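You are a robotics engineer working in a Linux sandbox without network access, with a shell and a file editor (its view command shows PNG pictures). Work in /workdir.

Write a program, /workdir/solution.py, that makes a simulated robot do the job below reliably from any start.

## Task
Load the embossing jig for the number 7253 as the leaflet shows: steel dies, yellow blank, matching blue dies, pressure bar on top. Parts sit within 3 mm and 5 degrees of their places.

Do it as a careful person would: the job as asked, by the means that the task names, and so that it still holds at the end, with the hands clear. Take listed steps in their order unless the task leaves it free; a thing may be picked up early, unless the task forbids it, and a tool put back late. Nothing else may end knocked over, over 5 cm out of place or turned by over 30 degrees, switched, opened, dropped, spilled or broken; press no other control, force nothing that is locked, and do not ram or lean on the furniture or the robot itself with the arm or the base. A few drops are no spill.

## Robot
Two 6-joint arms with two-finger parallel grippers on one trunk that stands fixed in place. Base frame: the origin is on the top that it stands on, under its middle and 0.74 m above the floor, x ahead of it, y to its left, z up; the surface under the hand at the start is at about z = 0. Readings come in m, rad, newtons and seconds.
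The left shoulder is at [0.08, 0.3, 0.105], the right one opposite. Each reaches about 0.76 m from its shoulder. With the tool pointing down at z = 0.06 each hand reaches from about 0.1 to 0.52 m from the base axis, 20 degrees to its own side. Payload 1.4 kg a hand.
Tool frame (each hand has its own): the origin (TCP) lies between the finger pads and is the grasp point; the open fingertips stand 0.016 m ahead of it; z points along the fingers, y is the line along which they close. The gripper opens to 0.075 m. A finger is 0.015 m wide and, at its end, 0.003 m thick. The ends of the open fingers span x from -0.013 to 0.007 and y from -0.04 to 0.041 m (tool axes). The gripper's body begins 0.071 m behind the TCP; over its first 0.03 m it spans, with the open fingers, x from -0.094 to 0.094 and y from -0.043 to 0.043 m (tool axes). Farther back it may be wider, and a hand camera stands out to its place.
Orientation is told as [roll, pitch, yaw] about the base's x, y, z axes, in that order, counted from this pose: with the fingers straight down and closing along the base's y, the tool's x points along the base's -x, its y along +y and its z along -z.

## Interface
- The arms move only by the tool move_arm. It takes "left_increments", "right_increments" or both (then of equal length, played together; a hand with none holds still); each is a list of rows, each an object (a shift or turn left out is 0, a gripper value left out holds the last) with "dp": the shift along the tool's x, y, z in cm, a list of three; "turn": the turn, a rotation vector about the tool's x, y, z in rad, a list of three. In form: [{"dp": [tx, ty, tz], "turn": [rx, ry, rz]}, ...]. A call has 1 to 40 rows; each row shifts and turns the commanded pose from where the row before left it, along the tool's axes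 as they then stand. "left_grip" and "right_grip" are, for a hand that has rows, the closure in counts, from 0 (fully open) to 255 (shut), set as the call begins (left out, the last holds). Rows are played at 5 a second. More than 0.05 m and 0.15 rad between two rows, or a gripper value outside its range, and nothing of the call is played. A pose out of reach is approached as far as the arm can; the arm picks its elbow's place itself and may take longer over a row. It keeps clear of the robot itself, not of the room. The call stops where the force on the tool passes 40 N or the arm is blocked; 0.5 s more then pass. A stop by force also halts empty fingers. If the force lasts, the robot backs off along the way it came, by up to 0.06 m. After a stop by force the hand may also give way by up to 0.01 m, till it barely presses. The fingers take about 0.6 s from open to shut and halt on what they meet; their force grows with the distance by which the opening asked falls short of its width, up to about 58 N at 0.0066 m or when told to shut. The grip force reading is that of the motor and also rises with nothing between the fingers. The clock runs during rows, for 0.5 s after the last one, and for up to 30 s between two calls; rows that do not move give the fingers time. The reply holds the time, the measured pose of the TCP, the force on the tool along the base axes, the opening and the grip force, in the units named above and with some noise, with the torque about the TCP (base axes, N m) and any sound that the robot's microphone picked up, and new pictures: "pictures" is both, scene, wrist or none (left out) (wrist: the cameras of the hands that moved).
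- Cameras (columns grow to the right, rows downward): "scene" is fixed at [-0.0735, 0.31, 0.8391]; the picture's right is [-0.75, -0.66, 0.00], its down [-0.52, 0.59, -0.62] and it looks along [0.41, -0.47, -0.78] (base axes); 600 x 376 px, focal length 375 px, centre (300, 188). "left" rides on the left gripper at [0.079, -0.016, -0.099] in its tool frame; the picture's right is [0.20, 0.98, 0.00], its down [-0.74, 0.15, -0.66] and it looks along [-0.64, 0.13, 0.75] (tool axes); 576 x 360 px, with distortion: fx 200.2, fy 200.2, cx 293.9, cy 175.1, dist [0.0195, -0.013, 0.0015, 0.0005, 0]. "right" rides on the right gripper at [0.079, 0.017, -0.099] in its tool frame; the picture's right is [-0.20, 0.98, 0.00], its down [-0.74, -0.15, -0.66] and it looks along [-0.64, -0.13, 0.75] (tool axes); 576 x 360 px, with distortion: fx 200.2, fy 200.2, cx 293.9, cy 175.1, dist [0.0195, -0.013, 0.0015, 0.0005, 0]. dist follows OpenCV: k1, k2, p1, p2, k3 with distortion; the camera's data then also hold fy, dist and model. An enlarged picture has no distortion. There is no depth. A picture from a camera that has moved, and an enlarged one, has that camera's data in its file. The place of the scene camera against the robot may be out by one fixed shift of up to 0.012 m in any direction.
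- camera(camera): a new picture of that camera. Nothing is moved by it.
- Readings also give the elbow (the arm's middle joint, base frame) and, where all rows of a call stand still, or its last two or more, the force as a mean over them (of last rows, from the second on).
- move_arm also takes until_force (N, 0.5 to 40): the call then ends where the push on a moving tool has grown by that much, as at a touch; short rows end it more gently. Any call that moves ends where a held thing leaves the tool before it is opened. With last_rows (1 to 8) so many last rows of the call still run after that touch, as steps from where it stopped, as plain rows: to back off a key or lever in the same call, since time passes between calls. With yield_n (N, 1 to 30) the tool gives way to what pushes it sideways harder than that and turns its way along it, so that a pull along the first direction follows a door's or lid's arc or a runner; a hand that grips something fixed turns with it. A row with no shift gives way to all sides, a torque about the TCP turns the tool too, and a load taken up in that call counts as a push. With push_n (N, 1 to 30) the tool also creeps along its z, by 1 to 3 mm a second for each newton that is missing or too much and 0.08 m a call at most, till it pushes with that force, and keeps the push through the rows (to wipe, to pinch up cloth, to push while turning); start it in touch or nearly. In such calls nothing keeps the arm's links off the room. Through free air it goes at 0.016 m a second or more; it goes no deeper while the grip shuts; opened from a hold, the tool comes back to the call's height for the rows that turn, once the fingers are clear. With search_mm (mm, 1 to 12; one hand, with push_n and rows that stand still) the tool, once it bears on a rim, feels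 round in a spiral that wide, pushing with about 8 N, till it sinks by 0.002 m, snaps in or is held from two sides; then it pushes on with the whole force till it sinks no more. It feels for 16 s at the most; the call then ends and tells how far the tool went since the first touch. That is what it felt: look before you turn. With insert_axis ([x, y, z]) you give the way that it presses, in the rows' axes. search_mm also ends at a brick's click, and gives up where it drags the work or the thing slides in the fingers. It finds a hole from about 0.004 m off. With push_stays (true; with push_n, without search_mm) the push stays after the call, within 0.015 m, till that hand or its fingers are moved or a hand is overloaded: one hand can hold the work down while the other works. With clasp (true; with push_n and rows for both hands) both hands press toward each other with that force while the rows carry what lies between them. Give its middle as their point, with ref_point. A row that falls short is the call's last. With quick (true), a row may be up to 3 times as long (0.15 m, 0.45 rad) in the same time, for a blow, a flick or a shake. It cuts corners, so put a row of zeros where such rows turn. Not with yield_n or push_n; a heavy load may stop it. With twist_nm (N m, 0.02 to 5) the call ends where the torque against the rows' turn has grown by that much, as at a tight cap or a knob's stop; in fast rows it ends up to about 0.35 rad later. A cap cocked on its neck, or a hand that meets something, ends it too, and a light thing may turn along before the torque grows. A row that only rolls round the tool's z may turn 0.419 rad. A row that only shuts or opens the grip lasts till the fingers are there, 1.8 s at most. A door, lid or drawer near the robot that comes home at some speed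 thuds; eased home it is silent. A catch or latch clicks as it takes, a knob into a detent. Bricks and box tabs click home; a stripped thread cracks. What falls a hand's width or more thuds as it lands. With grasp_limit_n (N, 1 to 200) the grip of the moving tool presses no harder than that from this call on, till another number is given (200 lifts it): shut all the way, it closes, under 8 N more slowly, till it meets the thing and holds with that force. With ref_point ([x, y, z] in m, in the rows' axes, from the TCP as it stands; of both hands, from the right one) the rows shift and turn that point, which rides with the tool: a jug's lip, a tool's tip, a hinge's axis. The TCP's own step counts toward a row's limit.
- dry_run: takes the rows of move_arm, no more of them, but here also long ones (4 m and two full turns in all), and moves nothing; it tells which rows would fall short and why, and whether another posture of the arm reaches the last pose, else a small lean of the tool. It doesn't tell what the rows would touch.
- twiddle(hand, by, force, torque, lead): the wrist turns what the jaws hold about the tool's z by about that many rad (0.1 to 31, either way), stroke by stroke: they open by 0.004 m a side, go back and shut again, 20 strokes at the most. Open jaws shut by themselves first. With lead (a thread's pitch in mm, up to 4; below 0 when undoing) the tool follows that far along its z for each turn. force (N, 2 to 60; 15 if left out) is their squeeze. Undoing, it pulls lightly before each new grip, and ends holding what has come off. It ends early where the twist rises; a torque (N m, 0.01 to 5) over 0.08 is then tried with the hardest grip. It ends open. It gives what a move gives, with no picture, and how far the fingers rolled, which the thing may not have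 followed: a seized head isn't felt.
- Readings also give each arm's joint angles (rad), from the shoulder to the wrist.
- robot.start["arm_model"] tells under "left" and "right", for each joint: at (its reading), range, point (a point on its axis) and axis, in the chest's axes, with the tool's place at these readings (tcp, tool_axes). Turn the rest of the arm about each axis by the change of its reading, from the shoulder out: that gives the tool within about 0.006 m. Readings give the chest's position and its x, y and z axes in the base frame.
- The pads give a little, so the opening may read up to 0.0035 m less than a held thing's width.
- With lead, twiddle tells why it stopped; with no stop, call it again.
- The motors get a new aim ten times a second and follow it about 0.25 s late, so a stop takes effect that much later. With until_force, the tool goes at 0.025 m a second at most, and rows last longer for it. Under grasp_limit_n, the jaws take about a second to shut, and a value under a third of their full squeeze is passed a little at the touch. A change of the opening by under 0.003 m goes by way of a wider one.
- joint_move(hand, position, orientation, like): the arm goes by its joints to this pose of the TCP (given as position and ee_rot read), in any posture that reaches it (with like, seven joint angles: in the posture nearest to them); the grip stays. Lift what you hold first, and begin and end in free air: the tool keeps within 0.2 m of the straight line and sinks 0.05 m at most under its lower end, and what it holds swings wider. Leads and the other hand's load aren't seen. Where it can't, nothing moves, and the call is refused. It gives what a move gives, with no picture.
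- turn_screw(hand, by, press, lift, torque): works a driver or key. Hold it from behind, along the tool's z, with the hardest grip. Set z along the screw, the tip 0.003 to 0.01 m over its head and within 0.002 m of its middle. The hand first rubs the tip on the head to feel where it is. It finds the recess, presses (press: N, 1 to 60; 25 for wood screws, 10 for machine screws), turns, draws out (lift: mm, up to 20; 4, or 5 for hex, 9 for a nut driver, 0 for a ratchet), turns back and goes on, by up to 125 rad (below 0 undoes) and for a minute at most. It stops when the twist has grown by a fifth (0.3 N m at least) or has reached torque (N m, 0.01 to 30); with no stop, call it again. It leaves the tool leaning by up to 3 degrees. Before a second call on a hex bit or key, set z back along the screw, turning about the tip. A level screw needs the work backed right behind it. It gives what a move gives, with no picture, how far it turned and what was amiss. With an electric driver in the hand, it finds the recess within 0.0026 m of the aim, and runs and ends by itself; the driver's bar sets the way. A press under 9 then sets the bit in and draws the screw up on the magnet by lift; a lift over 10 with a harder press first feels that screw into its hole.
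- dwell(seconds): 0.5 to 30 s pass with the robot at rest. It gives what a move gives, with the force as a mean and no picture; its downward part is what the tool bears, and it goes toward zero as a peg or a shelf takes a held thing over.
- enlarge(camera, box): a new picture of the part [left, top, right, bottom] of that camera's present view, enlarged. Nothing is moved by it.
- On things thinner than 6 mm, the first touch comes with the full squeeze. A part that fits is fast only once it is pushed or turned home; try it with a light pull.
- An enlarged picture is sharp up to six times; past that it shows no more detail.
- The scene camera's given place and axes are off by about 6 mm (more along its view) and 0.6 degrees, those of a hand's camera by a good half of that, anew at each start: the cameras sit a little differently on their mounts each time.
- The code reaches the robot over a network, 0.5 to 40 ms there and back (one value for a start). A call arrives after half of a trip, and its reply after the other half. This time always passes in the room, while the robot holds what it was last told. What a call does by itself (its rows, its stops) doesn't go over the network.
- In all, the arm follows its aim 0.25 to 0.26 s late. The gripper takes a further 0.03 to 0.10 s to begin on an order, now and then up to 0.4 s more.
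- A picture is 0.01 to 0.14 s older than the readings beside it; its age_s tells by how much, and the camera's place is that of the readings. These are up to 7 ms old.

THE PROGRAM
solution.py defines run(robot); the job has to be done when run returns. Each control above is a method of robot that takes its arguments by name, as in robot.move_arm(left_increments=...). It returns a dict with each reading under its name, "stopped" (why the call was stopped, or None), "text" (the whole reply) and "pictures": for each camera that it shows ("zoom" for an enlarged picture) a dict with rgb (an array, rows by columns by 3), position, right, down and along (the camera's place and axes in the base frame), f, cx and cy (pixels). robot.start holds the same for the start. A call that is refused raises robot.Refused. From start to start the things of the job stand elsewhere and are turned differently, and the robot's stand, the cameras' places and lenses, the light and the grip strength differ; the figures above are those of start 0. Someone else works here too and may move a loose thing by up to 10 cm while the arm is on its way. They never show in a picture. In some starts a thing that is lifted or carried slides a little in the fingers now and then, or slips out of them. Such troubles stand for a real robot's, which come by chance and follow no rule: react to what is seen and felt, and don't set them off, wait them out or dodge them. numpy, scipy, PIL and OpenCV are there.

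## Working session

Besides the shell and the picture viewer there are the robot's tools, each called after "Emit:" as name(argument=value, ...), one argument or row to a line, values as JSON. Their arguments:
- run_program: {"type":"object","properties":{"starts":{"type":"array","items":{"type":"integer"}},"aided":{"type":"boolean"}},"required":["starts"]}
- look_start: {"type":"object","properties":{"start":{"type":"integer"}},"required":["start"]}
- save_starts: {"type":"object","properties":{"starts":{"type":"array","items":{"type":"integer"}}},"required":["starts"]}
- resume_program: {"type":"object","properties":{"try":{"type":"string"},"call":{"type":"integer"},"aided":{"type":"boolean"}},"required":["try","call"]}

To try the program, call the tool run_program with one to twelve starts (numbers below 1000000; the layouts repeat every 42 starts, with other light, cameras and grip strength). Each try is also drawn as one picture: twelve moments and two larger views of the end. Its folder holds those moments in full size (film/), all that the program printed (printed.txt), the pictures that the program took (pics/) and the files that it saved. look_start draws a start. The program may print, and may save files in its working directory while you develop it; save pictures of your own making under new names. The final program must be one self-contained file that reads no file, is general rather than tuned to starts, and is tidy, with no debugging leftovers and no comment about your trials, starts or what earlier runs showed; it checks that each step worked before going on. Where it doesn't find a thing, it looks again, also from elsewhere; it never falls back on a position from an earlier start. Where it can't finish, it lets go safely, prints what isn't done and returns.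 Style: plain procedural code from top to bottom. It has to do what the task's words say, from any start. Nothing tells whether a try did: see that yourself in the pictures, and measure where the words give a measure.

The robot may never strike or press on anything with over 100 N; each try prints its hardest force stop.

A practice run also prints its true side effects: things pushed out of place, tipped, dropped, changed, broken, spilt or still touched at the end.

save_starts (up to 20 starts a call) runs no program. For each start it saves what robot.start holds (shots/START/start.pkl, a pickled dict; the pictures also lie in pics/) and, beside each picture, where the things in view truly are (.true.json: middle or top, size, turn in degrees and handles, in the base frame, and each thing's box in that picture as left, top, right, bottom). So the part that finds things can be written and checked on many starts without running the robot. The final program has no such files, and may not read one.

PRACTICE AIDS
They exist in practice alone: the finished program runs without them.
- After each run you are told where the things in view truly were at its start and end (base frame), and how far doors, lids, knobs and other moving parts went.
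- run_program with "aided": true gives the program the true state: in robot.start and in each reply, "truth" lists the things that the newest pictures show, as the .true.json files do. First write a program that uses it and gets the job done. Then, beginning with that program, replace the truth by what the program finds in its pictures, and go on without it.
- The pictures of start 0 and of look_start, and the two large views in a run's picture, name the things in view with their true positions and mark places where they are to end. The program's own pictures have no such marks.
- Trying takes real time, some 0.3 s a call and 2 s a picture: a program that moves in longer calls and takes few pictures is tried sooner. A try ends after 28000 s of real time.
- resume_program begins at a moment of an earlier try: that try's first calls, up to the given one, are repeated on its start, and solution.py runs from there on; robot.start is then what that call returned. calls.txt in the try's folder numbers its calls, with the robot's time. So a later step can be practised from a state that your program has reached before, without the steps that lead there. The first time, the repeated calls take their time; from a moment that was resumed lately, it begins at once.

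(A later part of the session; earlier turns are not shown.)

```bash
cd /workdir/dev && cat src/f_run.py
```

```text
# ---------------------------------------------------------------- picking up

ON_PINS = [0.004, 0.004, 0.004, 0.04, 0.04, 0.04]
# Where a part may have got to in the fingers: shifts along the tool's x and z, and a turn about its y.
SLIDES = [(-0.008, 0, 0), (0.008, 0, 0), (0, 0.005, 0)] + [(0, 0, turn) for turn in (-0.15, 0.15, -0.3, 0.3, -0.5, 0.5)]


def sight(bot, hand, name, first=False):
    """Measures a part from close by."""
    guess = bot.things[name]
    view = look(bot, hand, apply(guess, corners(name, 0.025 if first else 0.01)))
    spread, guesses = FALLEN if face_up(guess) != 3 else ON_TABLE if is_level(name, guess) else TUMBLED, [guess]
    if first:
        turns = range(-24, 25, 8) if kind_of(name) in DIES else range(-6, 7, 2)
        guesses = [best_match(view, [name], raised(guess, z), 0.035, turns)[2] for z in (0, -0.012, 0.012)]
    found = max([fit_around(bot, [view], name, frame, spread, 0.007 if first else 0.004, 1 - first) for frame in guesses],
                key=lambda found: found.quality)
    if not (shows(view, name, found) if first else found.quality > 0.42):
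        forget(bot, name)
        raise Trouble(f'the {name} does not lie where it was seen')
    frame, z = found.pose, rest_height(name) if found.pose[2, 3] > rest_height(name) / 2 else 0
    if first and is_level(name, frame) and face_up(frame) == 3 and name != 'bar':
        frame = learn(bot, hand, name, found, z)
    bot.things[name] = settled(name, frame, foot_of(name, frame)[2, 3]) if is_level(name, frame) else frame


def squared(name, held):
    """A part's pose in the tool's frame, set square and central between the pads, and how far it may be off that."""
    axis = held[:3, abs(held[1, :3]).argmax()]
    turn = np.cross(axis * np.sign(axis[1]), [0, 1, 0]) * ([0, 0, 1] if name == 'blank' else 1)
    axes, middle = rotation(turn) @ held[:3, :3], (held @ middle_of(name))[:3, 3]
    shifts = [0.04, 0.002, 0.012] if name == 'bar' else [0.006, 0.0007, 0.004]
    turns = [0.04 if name == 'blank' else 0.01, 0.08, 0.01]
    return (pose(axes, middle * [1, 0, 1]) @ inverse(middle_of(name)),
            np.sqrt(np.square([shifts, turns]) @ axes ** 2).ravel())


def check_hold(bot):
    """Gives the held part up for lost if the fingers have closed past its width."""
    held = bot.held
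    if held and opening(bot, held.hand) < min(held.span, SIZE[kind_of(held.name)][0]) - 0.008:
        bot.held, bot.things[held.name] = None, tool_pose(bot, held.hand) @ held.pose
        forget(bot, held.name)
        grip(bot, held.hand, OPEN if tool_pose(bot, held.hand)[2, 3] > 0.1 else held.span + 0.007)
        raise Trouble(f'the {held.name} has slipped out of the fingers')


def see_held(bot, view=None, pinned=False):
    """Measures how the part lies in the fingers; returns whether it could be made out."""
    check_hold(bot)
    held, tool = bot.held, tool_pose(bot, bot.held.hand)
    views = [view or look(bot, held.hand, apply(tool @ held.pose, corners(held.name, 0.015)))]
    if held.name == 'bar':
        holes, middle = apply(held.pose, [[0, y, SIZE['bar'][2]] for y, _ in HOLES['bar']]), held.pose[:3, 3]
        hole = holes[holes[:, 0].argmin()]
        views += [look(bot, held.hand, apply(tool, [point])) for point in (hole, middle + 0.6 * (middle - hole))]
    guess, spread = squared(held.name, held.pose)
    if pinned and held.name == 'bar':
        spread[1] = 0.0005
    best = fit(views, held.name, tool @ guess, spread, 0.006 if held.name == 'bar' else 0.004, pinned=pinned)
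    for x, z, turn in SLIDES if best.quality < 0.6 else []:
        slid = tool @ pose(ry(turn), [0 if pinned else x, 0, z]) @ guess
        found = fit(views, held.name, slid, spread, 0.005, pinned=pinned)
        best = found if found.quality > best.quality + 0.03 else best
    if best.quality > 0.35:
        held.pose = inverse(tool) @ best.pose
    return best.quality > 0.35


def approach(bot, name):
    """Takes a hand over the part; returns the hand and the grasp."""
    hand, grasp = choose_grasp(bot, name)
    planned = bot.things[name]
    bot.tried.append((name, hand, grasp))
    travel(bot, hand, viewpoint(bot, hand, name, grasp), grasp.wide)
    sight(bot, hand, name, first=True)
    if distance(bot.things[name], planned) > 0.03 or np.linalg.norm(turn_of(inverse(planned) @ bot.things[name])) > 0.2:
        bot.tried.pop()
        raise Trouble(f'the {name} has been moved')
    return hand, grasp


def pick(bot, hand, name, grasp):
    def above(height):
        return bot.things[name] @ shifted(grasp.tool, height * grasp.up)

    if kind_of(name) not in DIES:
        travel(bot, hand, within_reach(bot, hand, above(0.035)))
        sight(bot, hand, name)
    for height in (0.018 if abs(face_up(bot.things[name])) == 3 else 0.03, 0.001, 0, 0):
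        if tool_pose(bot, hand)[2, 3] < above(height)[2, 3] + 0.001:
            move(bot, hand, [above(height + 0.008)], step=0.005)
        lower(bot, hand, above(height), 0.005, bot.things[name][:3, :3] @ grasp.up)
        sight(bot, hand, name)
        miss = (inverse(bot.things[name]) @ tool_pose(bot, hand) - grasp.tool)[:3, 3]
        high, aside = miss @ grasp.up, np.linalg.norm(np.cross(miss, grasp.up))
        if aside < 0.0035 and -0.003 < high < 0.0015:
            break
    if aside > 0.007 or abs(high) > 0.004:
        raise Trouble(f'the fingers have not got down beside the {name}')
    in_tool = inverse(tool_pose(bot, hand)) @ bot.things[name]
    grip(bot, hand, 0.0, grasp_limit_n=30 if name == 'blank' else 200)
    if not grasp.span - 0.0045 < opening(bot, hand) < grasp.span + 0.003:
        grip(bot, hand, grasp.wide)
        raise Trouble(f'the fingers have missed the {name}')
    if name == 'blank' and is_level(name, bot.things[name]) and bot.things[name][2, 3] > BATTEN / 2:
        stamp(bot.floor, apply(bot.things[name], np.c_[rectangle(0.024, 0.16), np.zeros(4)]), BATTEN)
    bot.held = SimpleNamespace(name=name, hand=hand, pose=squared(name, in_tool)[0], span=grasp.span, tries=0)
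    lift(bot, hand, 0.028)


# ---------------------------------------------------------------- putting down

# Offsets, along the tool's x and y and in units of the part's play, for one attempt on the pins after another.
ATTEMPTS = [(0, 0), (0, 0), (1, 0), (-1, 0), (0, 0), (0, 0.8), (0, -0.8), (2, 0), (-2, 0)]


def let_go(bot, extra):
    """Opens the fingers by a little and takes them up and away."""
    held = bot.held
    move(bot, held.hand, [raised(tool_pose(bot, held.hand), -0.0005)], free=False)
    bot.things[held.name] = tool_pose(bot, held.hand) @ held.pose
    grip(bot, held.hand, opening(bot, held.hand) + extra)
    bot.held = None
    lift(bot, held.hand, 0.035)


def set_aside(bot):
    """Puts the held part on a free place of the table from which it can go on to the jig."""
    held, refused = bot.held, []
    _, tilted, rest = laying(held.name, held.pose)
    for place in resting_places(bot, held.hand, held.name, held.pose)[:200]:
        if len(refused) > 5:
            break
        if any(distance(place, other) < 0.06 for other in refused):
            continue
        tool = place @ tilted @ inverse(held.pose)
        path = route(bot, held.hand, tool_pose(bot, held.hand), raised(tool, 0.035), held.span, held.name, held.pose)
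        refused.append(place)
        if not path or not clear_of_robot(bot, held.hand, path + [tool]):
            continue
        travel(bot, held.hand, path[-1])
        see_held(bot)
        tool = place @ tilted @ inverse(held.pose)
        lower(bot, held.hand, raised(tool, 0.01), 0.009)
        sink(bot, held.hand, raised(tool, -0.008))
        if tool_pose(bot, held.hand)[2, 3] > tool[2, 3] + 0.01:
            lift(bot, held.hand, 0.03)
            continue
        let_go(bot, 0.016)
        bot.things[held.name] = settled(held.name, bot.things[held.name] @ inverse(tilted) @ rest, 0)
        return
    raise Trouble(f'there is no free place for the {held.name}')


def see_work(bot, hand, name, frame, doubt):
    """Measures the jig, with a part at this pose on or over it; returns the view of the part."""
    views = [look(bot, hand, apply(frame, corners(name, 0.018))),
             look(bot, hand, apply(bot.things['jig'], corners('jig', 0.015)))]
    bot.things[name] = frame
    found = fit_around(bot, views, 'jig', bot.things['jig'], [0.015, 0.015, 0.006, 0.02, 0.02, 0.04], doubt)
    if found.quality < 0.45:
        forget(bot, 'jig')
        raise Trouble('the jig does not stand where it was seen')
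    bot.things['jig'] = learn(bot, hand, 'jig', found, FEET) if doubt > 0.005 else found.pose
    views[0].pose = tool_pose(bot, hand) @ bot.arms[hand].mount
    return views[0]


def ends_in_jig(bot, name, frame):
    """Where the holes of a part at this pose, or the blank's edges by the outer pins, lie in the jig's frame."""
    ends = [(x, y, 0) for y in (0.08, -0.08) for x in (0.0225, -0.0225)]
    return apply(inverse(bot.things['jig']) @ frame, ends if name == 'blank' else [(0, y, 0) for y, _ in HOLES[kind_of(name)]])


def see_both(bot, doubt=0.004, pinned=False):
    """Measures the jig and the held part; returns the heights of the part's two ends in the jig's frame."""
    check_hold(bot)
    held = bot.held
    if not see_held(bot, see_work(bot, held.hand, held.name, tool_pose(bot, held.hand) @ held.pose, doubt), pinned):
        raise Trouble(f'the {held.name} cannot be made out in the fingers')
    return ends_in_jig(bot, held.name, tool_pose(bot, held.hand) @ held.pose)[:, 2].reshape(2, -1).min(1)


def pass_tops(bot, slot, top):
    """Steers the held part by sight past the tops of the pins or posts at this height."""
    held = bot.held
    name, hand, play_of = held.name, held.hand, [0.0011 if kind_of(held.name) in DIES else 0.0022, 0.0011]
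    for attempt in ATTEMPTS:
        offset = pose(place=tool_pose(bot, hand)[:3, :2] @ np.multiply(attempt, play_of) * [1, 1, 0])
        lower(bot, hand, offset @ over_slot(bot, name, slot, held.pose, top + 0.008), 0.003)
        see_both(bot)
        lower(bot, hand, offset @ over_slot(bot, name, slot, held.pose, top + 0.002), 0.002)
        move(bot, hand, [offset @ over_slot(bot, name, slot, held.pose, top - 0.008)], step=0.002, rest=2, free=False)
        height = see_both(bot, pinned=True).max()
        if height < top - 0.0035:
            return
        lift(bot, hand, top + HOVER - height)
    raise Trouble(f'the {name} does not find its way over the pins')


def insert(bot, slot):
    """Brings the held part over its pins, lowers it to its seat and lets go."""
    held = bot.held
    travel(bot, held.hand, over_slot(bot, held.name, slot, held.pose))
    see_both(bot, 0.012)
    if slot_for(bot, held.hand, held.name, held.pose, 0.01) is None:
        raise Trouble(f'the {held.name} has turned too far in the fingers')
    for top in tops_for(held.name):
        pass_tops(bot, slot, top)
    for short in (0.003, 0.005, 0.008):
        sink(bot, held.hand, over_slot(bot, held.name, slot, held.pose, slot[2, 3] - 0.001))
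        if see_both(bot, pinned=True).mean() < slot[2, 3] + short + 0.003 * (held.name == 'blank'):
            return let_go(bot, 0.007)
        move(bot, held.hand, [raised(tool_pose(bot, held.hand), 0.003)], step=0.002, free=False)
    raise Trouble(f'the {held.name} sticks on the pins')


def sits(bot, hand, name):
    """Whether a part is seen to sit in its place; if so, it is noted as loaded."""
    slot = min(slots(name), key=lambda slot: abs(wrap(yaw_of(inverse(bot.things[name]) @ bot.things['jig'] @ slot))))
    if distance(bot.things[name], bot.things['jig'] @ slot) > 0.02:
        return False
    view = see_work(bot, hand, name, bot.things[name], 0.008)
    found = max((fit_thing(bot, [view], name, guess, ON_PINS, 0.006, pinned=True)
                 for guess in (bot.things[name], bot.things['jig'] @ slot)), key=lambda found: found.quality)
    off = ends_in_jig(bot, name, found.pose) - ends_in_jig(bot, name, bot.things['jig'] @ slot)
    if found.quality < 0.35 or abs(off).max() > (0.0035 if kind_of(name) in DIES else 0.007):
        return False
    bot.loaded[name] = slot
    del bot.things[name]
    return True


# ---------------------------------------------------------------- the job

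def back_off(bot):
    """After a trouble: takes a hand that is low up and away."""
    try:
        check_hold(bot)
    except Trouble as trouble:
        print(f'{trouble}.'.capitalize())
    for hand in HANDS:
        if not bot.arms[hand].parked and tool_pose(bot, hand)[2, 3] < 0.1:
            lift(bot, hand, min(0.12 - tool_pose(bot, hand)[2, 3], 0.06))


def try_loading(bot, name):
    """One go at taking a part toward its place in the jig; returns whether it sits there."""
    find(bot, 'jig')
    if not bot.held:
        find(bot, name)
        hand, grasp = approach(bot, name)
        if sits(bot, hand, name):
            return True
        pick(bot, hand, name, grasp)
    hand, bot.held.tries = bot.held.hand, bot.held.tries + 1
    place = slot_for(bot, hand, name, bot.held.pose) if see_held(bot) and bot.held.tries < 4 else None
    if place is None:
        set_aside(bot)
        return False
    insert(bot, place[1])
    if sits(bot, hand, name):
        return True
    forget(bot, name)
    raise Trouble(f'the {name} does not sit in its place')


def attempt(bot, step, *arguments):
    """Runs a step and returns its result; after a trouble it backs off and returns None."""
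    try:
        return step(bot, *arguments)
    except (Trouble, bot.robot.Refused) as trouble:
        print(f'{trouble}.'.capitalize())
    if step is not back_off:
        attempt(bot, back_off)
    return None


def load(bot, name):
    return any(attempt(bot, try_loading, name) for _ in range(14))


def put_down_anywhere(bot):
    held = bot.held
    sink(bot, held.hand, raised(tool_pose(bot, held.hand), -0.01 - (tool_pose(bot, held.hand) @ held.pose)[2, 3]))
    let_go(bot, 0.016)


def run(robot):
    bot = new_bot(robot)
    if any(attempt(bot, survey) for _ in range(3)):
        for name in ORDER:
            if not load(bot, name):
                break
    for step in (set_aside, put_down_anywhere):
        if bot.held:
            attempt(bot, step)
    for hand in HANDS:
        attempt(bot, park, hand)
    missing = [name for name in ORDER if name not in bot.loaded]
    print('Not done: ' + ', '.join(missing) + '.' if missing else 'The jig is loaded.')
```

```bash
cd /workdir/dev && cat src/e_job.py dbg.py opt.py build.sh
```

```text
# ---------------------------------------------------------------- looking round

ON_TABLE = [0.03, 0.03, 0.008, 0.02, 0.02, 0.3]
ANYHOW = [0.03, 0.03, 0.03, 0.08, 0.08, 0.3]
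FALLEN = [0.02, 0.02, 0.02, 0.08, 0.08, 0.08]
TUMBLED = [0.03, 0.03, 0.02, 0.25, 0.25, 0.3]
# Rounds of a search: the side to which the hand is swung, the turns of the arm's base, the hand's pitch.
ROUNDS = [(1, (1.2, 0.65, 0.1, -0.45), -0.3), (-1, (0.6, 0.1, -0.4, -0.9), -0.5), (1, (1.6, 0.9, 0.35, -0.2), -0.6)]


def rest_height(name):
    return {'jig': FEET, 'blank': BATTEN}.get(name, 0.0)


def swing_to(bot, hand, joints):
    """Goes to a posture high above all things by way of the joints; an empty hand opens."""
    start, width = read_joints(bot, hand), None if bot.held and bot.held.hand == hand else OPEN
    path = [start + s * (joints - start) for s in np.linspace(0, 1, 2 + int(8 * abs(joints - start).max()))]
    move(bot, hand, [true_pose(bot.model, hand, q) for q in path[1:]], width, step=0.04, rest=2)


def lookout(base, side, shoulder=-0.3, pitch=-0.3):
    """A high posture with the hand swung to one side so that its camera looks down."""
    return np.array([base, shoulder, np.pi + pitch - shoulder - 1.45, 1.45, -0.62 * side, 1.57 * side])


def rise(bot, hand):
    """Lifts the hand above all things, drawing it in first."""
    if tool_pose(bot, hand)[2, 3] < 0.1:
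        park(bot, hand)
    if tool_pose(bot, hand)[2, 3] < 0.2:
        joints = read_joints(bot, hand)
        swing_to(bot, hand, np.r_[joints[0], -0.45, 1.75, 1.45, 0, joints[5]])


def stand_by(bot, hand):
    """Takes a hand out of the other one's way and view."""
    if not bot.arms[hand].parked:
        rise(bot, hand)
        swing_to(bot, hand, np.array([1.1 * SIDE[hand], -0.45, 1.75, 1.45, 0, 0]))
        bot.arms[hand].parked = True


def find_mount(bot, hand):
    """Corrects the camera's place on the hand by where it sees the two fingertips."""
    arm, rays = bot.arms[hand], {}
    for base in (0.0, 0.4, -0.3, 0.7, 0.2, -0.5, 0.55):
        swing_to(bot, hand, lookout(base * SIDE[hand], SIDE[hand]))
        tips = {side: np.array([0.006, side * (opening(bot, hand) / 2 + 0.002), 0.013]) for side in (-1, 1)}
        tool = tool_pose(bot, hand)
        view = look(bot, hand, apply(tool, [tips[-1] - [0, 0.025, 0], tips[1] + [0, 0.025, 0]]))
        for side, tip in tips.items():
            ray = fingertip(view, apply(tool, tip))
            if ray is not None:
                rays[side] = np.eye(3) - np.outer(*[arm.mount[:3, :3] @ ray] * 2)
        if len(rays) == 2:
            place = np.linalg.solve(sum(rays.values()), sum(rays[side] @ tips[side] for side in rays))
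            if np.linalg.norm(place - arm.mount[:3, 3]) < 0.016:
                arm.mount = pose(arm.mount[:3, :3], place)
                return
            rays = {}
    print(f'The {hand} camera has not seen its fingertips; its place is taken as given.')


def screens_for(bot, name):
    """The parts that may stand between a camera and this thing."""
    screens = {other: frame for other, frame in bot.things.items() if other not in (name, 'jig')}
    if name != 'jig' and 'jig' in bot.things:
        screens.update({other: bot.things['jig'] @ seat for other, seat in bot.loaded.items() if other != name})
    return {other: frame for other, frame in screens.items()
            if name not in bot.things or distance(frame, bot.things[name]) < 0.3}


def fit_thing(bot, views, name, guess, spread, doubt, pinned=False):
    return fit(views, name, guess, spread, doubt, bot.loaded if name == 'jig' else {}, screens_for(bot, name), pinned)


def fit_around(bot, views, name, guess, spread, doubt, rings=2):
    """Fits from the guess and, as long as the fit is poor, from places ever farther round it."""
    fits = []
    for x, y in sorted(product(range(-rings, rings + 1), repeat=2), key=np.linalg.norm):
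        fits.append(fit_thing(bot, views, name, guess @ pose(place=[x * doubt, y * doubt, 0]), spread, doubt))
        if fits[-1].quality > 0.62:
            break
    return max(fits, key=lambda found: found.quality)


def laid_down(view, name, frame):
    """A pose seen from afar, moved along the line of sight to the height at which the thing lies."""
    foot, z = foot_of(name, frame)[:3, 3], rest_height(name)
    ray = foot + [0, 0, stance(name, face_up(frame))[1][2]] - view.pose[:3, 3]
    return settled(name, shifted(frame, ray * (z - foot[2]) / ray[2]), z)


def identify(view, kind, spot):
    """The name of the die that lies near a spot and its fit, or None twice."""
    _, name, guess = best_match(view, [f'{kind} {digit}' for digit in NUMBER], pose(place=spot), 0.03, range(0, 360, 8))
    agreement, name, guess = read_digit(view, kind, fit([view], name, guess, ON_TABLE, 0.005).pose)
    found = fit([view], name, guess, ON_TABLE, 0.003) if agreement > 0.65 else None
    return (name, found) if found and found.quality > 0.4 else (None, None)


def is_level(name, frame, slack=1):
    """Whether a part at this pose lies level, with any face up, on the table or on its batten."""
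    foot = foot_of(name, frame)
    return tilt_of(foot) < 0.06 * slack and foot[2, 3] < rest_height(name) + 0.008 * slack


def shows(view, name, found):
    """Whether a fit is that of this part. A die must show its digit the right way round, or none if it is hidden."""
    kind, side = kind_of(name), facing(name, apply(inverse(found.pose), view.pose[:3, 3]))
    if kind not in DIES:
        return found.quality > 0.5
    agreement, seen, frame = read_digit(view, kind, found.pose)
    if side == 0 or (side, kind) == (-1, 'steel'):
        return found.quality > 0.55 and agreement < 0.45
    return found.quality > 0.42 and agreement > (0.65 if face_up(frame) == 3 else 0.55) and seen == name and np.allclose(frame, found.pose)


def fit_tumbled(bot, view, name, guess):
    """The pose of a part, fitted from a level guess that is turned and tilted this way and that, or None."""
    top, die = pose(place=[0, 0, SIZE[kind_of(name)][2]]), kind_of(name) in DIES
    guesses = [guess @ top @ pose(rx(pitch) @ ry(roll) @ rz(flip)) @ inverse(top)
               for pitch in ((0, -0.4, 0.4) if die else (0, -0.12, 0.12, -0.25, 0.25))
               for roll in ((0,) if name == 'bar' else (0, -0.5, 0.5)) for flip in ((0, np.pi) if die else (0,))]
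    guesses, spread = (guesses, TUMBLED) if face_up(guess) == 3 else (flips(name, guess), FALLEN)
    fits = [fit_thing(bot, [view], name, frame, spread, 0.006) for frame in guesses]
    for rough in sorted(fits, key=lambda found: -found.quality)[:4]:
        found = fit_thing(bot, [view], name, rough.pose, spread, 0.004)
        if shows(view, name, found) and foot_of(name, found.pose)[2, 3] > -0.02:
            return found.pose
    return None


def search_near(bot, camera, name, place, reach):
    """Looks round a place for a part that may have fallen over, lean on something or lie on top of it."""
    kind, (x, y), wide = kind_of(name), place[:2], reach + SIZE[kind_of(name)][1] / 2
    view = look(bot, camera, np.array(list(product((x - wide, x + wide), (y - wide, y + wide), (0.02,)))))
    others = {other: frame for other, frame in screens_for(bot, name).items() if kind_of(other) == kind}
    turns, close = range(0, 360, 8) if kind in DIES else range(0, 180, 3), None
    for face, heights in [(3, (0, 0.018)), (3, (0.036, 0.055))] + [(1, (0, 0.02)), (-3, (0, 0.02)), (2, (0,))] * (kind in DIES):
        guess = max((best_match(view, [name], lying(x, y, z, 0) @ inverse(stance(name, face)[0]), reach, turns, others)
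                     for z in heights), key=lambda match: match[0])[2]
        if close is None or not visible(close, apply(guess, corners(name, 0.008)), {}).all():
            close = look(bot, camera, apply(guess, corners(name, 0.025)))
        frame = fit_tumbled(bot, close, name, guess)
        if frame is not None:
            far = distance(close.pose, frame) > 0.3
            bot.things[name] = laid_down(close, name, frame) if far and is_level(name, frame, 2) else frame
            return


def scan(bot, camera, wanted):
    """Looks for those of the wanted things that are missing in what one camera sees now; returns that view."""
    wide = look(bot, camera)
    for name in wanted:
        if name != 'jig' and name in bot.traces and name not in bot.things:
            if visible(wide, apply(bot.traces[name], corners(name)), {}).mean() > 0.5:
                search_near(bot, camera, name, bot.traces[name][:3, 3], 0.1)
    missing = [name for name in wanted if name not in bot.things]
    for name in [name for name in missing if name in ('jig', 'blank', 'bar')]:
        fits, close = [], None
        for guess in long_guesses(wide, name, rest_height(name)):
            if close is None or distance(guess, fits[-1].pose) > 0.03:
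                close = look(bot, camera, apply(guess, corners(name, 0.025)))
            fits.append(fit_thing(bot, [close], name, guess, ANYHOW, 0.012))
        best = max(fits, key=lambda found: found.quality, default=None)
        if best and best.quality > 0.6:
            bot.things[name] = laid_down(wide, name, best.pose)
    for kind in sorted({kind_of(name) for name in missing} & set(DIES)):
        for spot in die_spots(wide, kind):
            known = [frame[:3, 3] for name, frame in bot.things.items() if kind_of(name) in DIES]
            if any(np.linalg.norm(place[:2] - spot[:2]) < 0.035 for place in known) or is_dud(bot, spot):
                continue
            close = look(bot, camera, spot + np.array(list(product((-0.055, 0.055), (-0.055, 0.055), (0.01,)))))
            name, found = identify(close, kind, spot)
            if name and name not in bot.loaded:
                bot.things[name] = laid_down(close, name, found.pose)
            else:
                bot.duds.append(spot)
                for name in missing:
                    if kind_of(name) == kind and name in bot.traces and name not in bot.things:
                        search_near(bot, camera, name, spot, 0.025)
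            if all(name in bot.things for name in missing if kind_of(name) == kind):
                break
    return wide


def is_dud(bot, spot):
    """Whether a spot is on the robot or has twice been looked at in vain."""
    on_robot = spot[0] < 0.1 and not 0.06 < abs(spot[1]) < 0.15 and abs(spot[1]) < 0.44
    return on_robot or sum(np.linalg.norm(dud - spot) < 0.025 for dud in bot.duds) > 1


def sweep(bot, wanted, thorough=False):
    """Looks over the table from above, hand after hand, and with the scene camera; returns the hands' views."""
    views = []
    for side, bases, pitch in ROUNDS:
        bot.duds = []
        for hand in HANDS:
            stand_by(bot, other_hand(hand))
            rise(bot, hand)
            for base in bases:
                swing_to(bot, hand, lookout(base * SIDE[hand], side * SIDE[hand], pitch=pitch))
                views.append(scan(bot, hand, wanted))
                if not thorough and all(name in bot.things for name in wanted):
                    return views
        if not all(name in bot.things for name in wanted):
            scan(bot, 'scene', wanted)
        if all(name in bot.things for name in wanted):
            break
    return views


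def find(bot, name):
    for camera in [hand for hand in HANDS if not bot.arms[hand].parked] + ['scene']:
        if name not in bot.things:
            scan(bot, camera, [name])
    if name not in bot.things:
        sweep(bot, [name])
    if name not in bot.things:
        raise Trouble(f'the {name} is nowhere to be seen')


def calibrate(bot, hand):
    """Learns the arm's joint errors from views of the jig out of several high postures."""
    for side, shoulder in ((1, -0.45), (1, 0.15), (-1, 0.0), (-1, -0.45)):
        options = []
        for base, pitch, tilt in product(np.arange(-1.0, 1.3, 0.1), (-0.25, -0.45, -0.65), (0.35, 0.6, 0.85)):
            joints = lookout(base * SIDE[hand], side * SIDE[hand], shoulder, pitch)
            joints[4] = np.sign(joints[4]) * tilt
            tool = forward(hand, joints)
            seen = apply(inverse(tool @ bot.arms[hand].mount), bot.things['jig'][:3, 3])
            if tool[2, 3] > 0.3 and np.linalg.norm(tool[:2, 3]) > 0.17:
                options.append((np.linalg.norm(unit(seen) - [0, -0.33, 0.94]) + 0.5 * seen[2], tuple(joints)))
        swing_to(bot, hand, np.array(min(options)[1]))
        wide = look(bot, hand)
        guesses = [guess for guess in long_guesses(wide, 'jig', FEET) if np.cos(yaw_of(guess) - yaw_of(bot.things['jig'])) > 0]
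        guess = min(guesses, key=lambda frame: distance(frame, bot.things['jig']), default=bot.things['jig'])
        close = look(bot, hand, apply(guess, corners('jig', 0.025)))
        found = fit_around(bot, [close], 'jig', best_match(close, ['jig'], guess, 0.04, range(-8, 9, 2))[2], ANYHOW, 0.012, 1)
        if found.quality > 0.6:
            bot.things['jig'] = learn(bot, hand, 'jig', found, FEET)
    stand_by(bot, hand)


def survey(bot):
    """Finds the jig, calibrates both arms on it, then finds the parts and maps all else."""
    for hand in HANDS:
        rise(bot, hand)
        find_mount(bot, hand)
        stand_by(bot, hand)
    find(bot, 'jig')
    for hand in HANDS:
        calibrate(bot, hand)
    map_floor(bot, sweep(bot, ORDER, thorough=True))
    return True




# ======================= development wrapper =======================
import pickle as _pk, time as _tm, traceback as _tb, os as _os, sys as _sys
np.set_printoptions(precision=1, suppress=True, linewidth=170)
BUDGET = 1500
_D = SimpleNamespace(calls=0, c0=0, n=0, bot=None, t0=_tm.time(), truth={}, log=[])
_print = print
def _p(*a):
    with open('dbg.txt', 'a') as f: _print('[%3d %4.0f]' % (_D.calls, _tm.time() - _D.t0), *a, file=f)
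def print(*a): _p('!!', *a); _print('[%d]' % _D.calls, *a)
def _fmt(T): return '%s r%s y%.1f' % (1000 * T[:3, 3], np.degrees([-T[1, 2], T[0, 2]]), np.degrees(yaw_of(T)))
class _R:
    def __init__(s, r): s.r = r; s.start = r.start; s.Refused = r.Refused
    def __getattr__(s, k):
        f = getattr(s.r, k)
        def g(**a):
            if _D.calls - _D.c0 > BUDGET: _p('BUDGET'); raise SystemExit
            _D.calls += 1; o = f(**a)
            if o.get('truth'): _D.last_truth = o['truth']
            if k == 'dry_run' and 'short' in o['text']: _p('dry', o['text'][:200])
            if k == 'move_arm' and ('sound' in o['text'] or 'short' in o['text'] or o['stopped']): _p('MOVE', o['stopped'], [l for l in o['text'].split('\n') if 'sound' in l or 'short' in l or 'stopped' in l])
            return o
        return g
_play = play
def play(bot, hand, rows, width=None, **o):
    try: _play(bot, hand, rows, width, **o)
    finally: _D.log.append(('move', dict(id=_D.calls, hand=hand, rows=len(rows), cmd=joints_for(hand, bot.arms[hand].command), q=read_joints(bot, hand), F=bot.reading[hand + '_contact_force'], w=opening(bot, hand), t=bot.reading['time_s'], by=_sys._getframe(2).f_code.co_name)))
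_look = look
def look(bot, camera, points=None):
    v = _look(bot, camera, points); v.id = _D.calls; v.camera = camera
    d = dict(vars(v)); d.pop('maps'); d['rgb'] = cv2.imencode('.jpg', v.rgb.astype(np.uint8), [cv2.IMWRITE_JPEG_QUALITY, 98, cv2.IMWRITE_JPEG_SAMPLING_FACTOR, cv2.IMWRITE_JPEG_SAMPLING_FACTOR_444])[1]; d['clear'] = cv2.imencode('.png', v.clear.astype(np.uint8))[1]
    d['truth'] = getattr(_D, 'last_truth', None); d['cast'] = bot.lenses[camera].cast.copy()
    if camera in HANDS: d.update(tool=tool_pose(bot, camera), q=read_joints(bot, camera), side=bot.arms[camera].side.copy(), width=opening(bot, camera))
    _D.log.append(('view', d)); return v
_fit = fit
def fit(views, name, guess, spread, doubt, riders={}, screens={}, pinned=False):
    f = _fit(views, name, guess, spread, doubt, riders, screens, pinned)
    _D.log.append(('fit', dict(views=[v.id for v in views], poses=[v.pose.copy() for v in views], name=name, guess=guess, spread=spread, doubt=doubt, riders=dict(riders), screens=dict(screens), pose=f.pose, quality=f.quality, by=[n for n in (_sys._getframe(i).f_code.co_name for i in (2, 3, 4, 5)) if n not in ('fit_thing', 'fit_around', '<listcomp>')][0], error=getattr(f, 'error', None))))
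    if VERBOSE > 1: _p('   fit', name, 'q%.2f' % f.quality, getattr(f, 'count', 0), _fmt(f.pose), 'moved', 1000 * (f.pose - guess)[:3, 3])
    return f
_KIND = {'steel': 'steel die', 'blue': 'nylon die', 'blank': 'plate blank', 'bar': 'pressure bar', 'jig': 'embossing jig'}
def _true(name, T):
    t = getattr(_D, 'last_truth', None)
    if isinstance(t, dict): t = t.get('things')
    c = [x for x in t or [] if x['name'] == _KIND[kind_of(name)]]
    if not c: return ''
    x = min(c, key=lambda x: np.linalg.norm(np.array(x['centre']) - T[:3, 3]))
    return 'TRUE[%d %d z%d y%d t%d]' % (1000 * x['centre'][0], 1000 * x['centre'][1], 1000 * x['foot_top_z'][0], x['yaw'], x['tilt'])
def _wrap(name, after):
    f = globals()[name]
    def g(*a, **k):
        r = f(*a, **k); after(r, *a, **k); return r
    globals()[name] = g
VERBOSE = 1
_wrap('find_mount', lambda r, b, h: _p('mount', h, 1000 * b.arms[h].mount[:3, 3]))
_wrap('calibrate', lambda r, b, h: _p('calib', h, np.degrees(b.model[11 * HANDS.index(h):][:8]), 1000 * arm_shift(b.model, h), _fmt(b.things['jig'])))
_wrap('choose_grasp', lambda r, b, n: _p('GRASP', n, r[0], 'cost %.1f span %.0f' % (r[1].cost, r[1].span * 1000), 'z-axis', 100 * r[1].tool[:3, 2], 'at', _fmt(b.things[n])))
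_wrap('see_held', lambda r, b, v=None, p=0: None if v is not None else _p(' held', 1000 * b.held.pose[:3, 3], 'n', np.round(100 * b.held.pose[:3, 2]), r, 'w%.1f' % (1000 * opening(b, b.held.hand))))
def _both(r, b, d=0, pinned=0):
    T = inverse(b.things['jig']) @ tool_pose(b, b.held.hand) @ b.held.pose
    s = min(slots(b.held.name), key=lambda s: np.linalg.norm(s[:2, :2] - T[:2, :2])); fs = [e for k, e in _D.log[-60:] if k == 'fit' and e['views'][0] >= _D.calls - 3]
    _p(' both z', 1000 * r, 'rel', _fmt(inverse(s) @ T), 'q', *['%.2f' % max(e['quality'] for e in fs if e['name'] == n) for n in ('jig', b.held.name)], 'Fz %.0f' % b.reading[b.held.hand + '_contact_force'][2], 'in', 1000 * b.held.pose[:3, 3], _true(b.held.name, tool_pose(b, b.held.hand) @ b.held.pose))
_wrap('see_both', _both)
_wrap('sight', lambda r, b, h, n, first=False: _p(' sight', _fmt(b.things[n]), _true(n, b.things[n]), 'tool', 1000 * (inverse(b.things[n]) @ tool_pose(b, h))[:3, 3], 'q%.2f' % _D.log[-1][1]['quality']))
_wrap('set_aside', lambda r, b: _p(' aside'))
_wrap('sits', lambda r, b, h, n: r and _p('SEATED', n, _fmt(inverse(b.things['jig'] @ b.loaded[n]) @ max(_D.log[-2:], key=lambda e: e[1]['quality'])[1]['pose']), 'q%.2f' % _D.log[-1][1]['quality'], 'jig', _fmt(b.things['jig']), _true('jig', b.things['jig'])))
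_wrap('search_near', lambda r, b, c, n, *a: _p(' NEAR', c, n, *((_fmt(b.things[n]), 'tilt %.0f' % np.degrees(tilt_of(b.things[n])), _true(n, b.things[n])) if n in b.things else ('none', _true(n, b.traces[n]))), 'q%.2f' % _D.log[-1][1]['quality']))
def _state(bot, tag):
    d = dict(vars(bot)); d['robot'] = None; d['reading'] = {k: v for k, v in bot.reading.items() if k != 'pictures'}; d['tried'] = []
    _pk.dump((d, _D.calls), open('state_%s.pkl' % tag.replace(' ', ''), 'wb'))
_wrap('new_bot', lambda r, x: setattr(_D, 'bot', r))
def _after_survey(r, b):
    for n, T in b.things.items(): _p('  thing', n, _fmt(T)) if VERBOSE > 0 else None
    _p('survey found', len(b.things)); cv2.imwrite('floor.png', np.clip(obstacles(b, [], 0) * 2500, 0, 255).astype(np.uint8).T[::-1, ::-1])
_wrap('survey', _after_survey)
_load = load
def load(bot, name):
    if name in bot.loaded: return True
    if STOP == name: raise SystemExit
    _state(bot, name); _p('=== LOAD', name, 'call', _D.calls); return _load(bot, name)
_run = run
RESUME = None; STOP = None
def run(robot):
    global new_bot, survey
    robot = _R(robot); _D.t0 = _tm.time()
    if RESUME:
        d, _D.calls = _pk.load(open(RESUME, 'rb')); bot = SimpleNamespace(**d); bot.robot = robot; _D.bot = bot; _D.c0 = _D.calls
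        new_bot = lambda r: bot; survey = lambda b: True
    try: _run(robot)
    except SystemExit: pass
    except Exception: print(_tb.format_exc())
    _p('end'); _state(_D.bot, 'end'); _pk.dump(_D.log, open('log.pkl', 'wb'))
VERBOSE=1; STOP=None; BUDGET=900
#!/bin/bash
# build.sh [extra dev files]
cd /workdir/dev; cat src/[a-z]_*.py > sol.py; cat sol.py "$@" > ../solution.py
```

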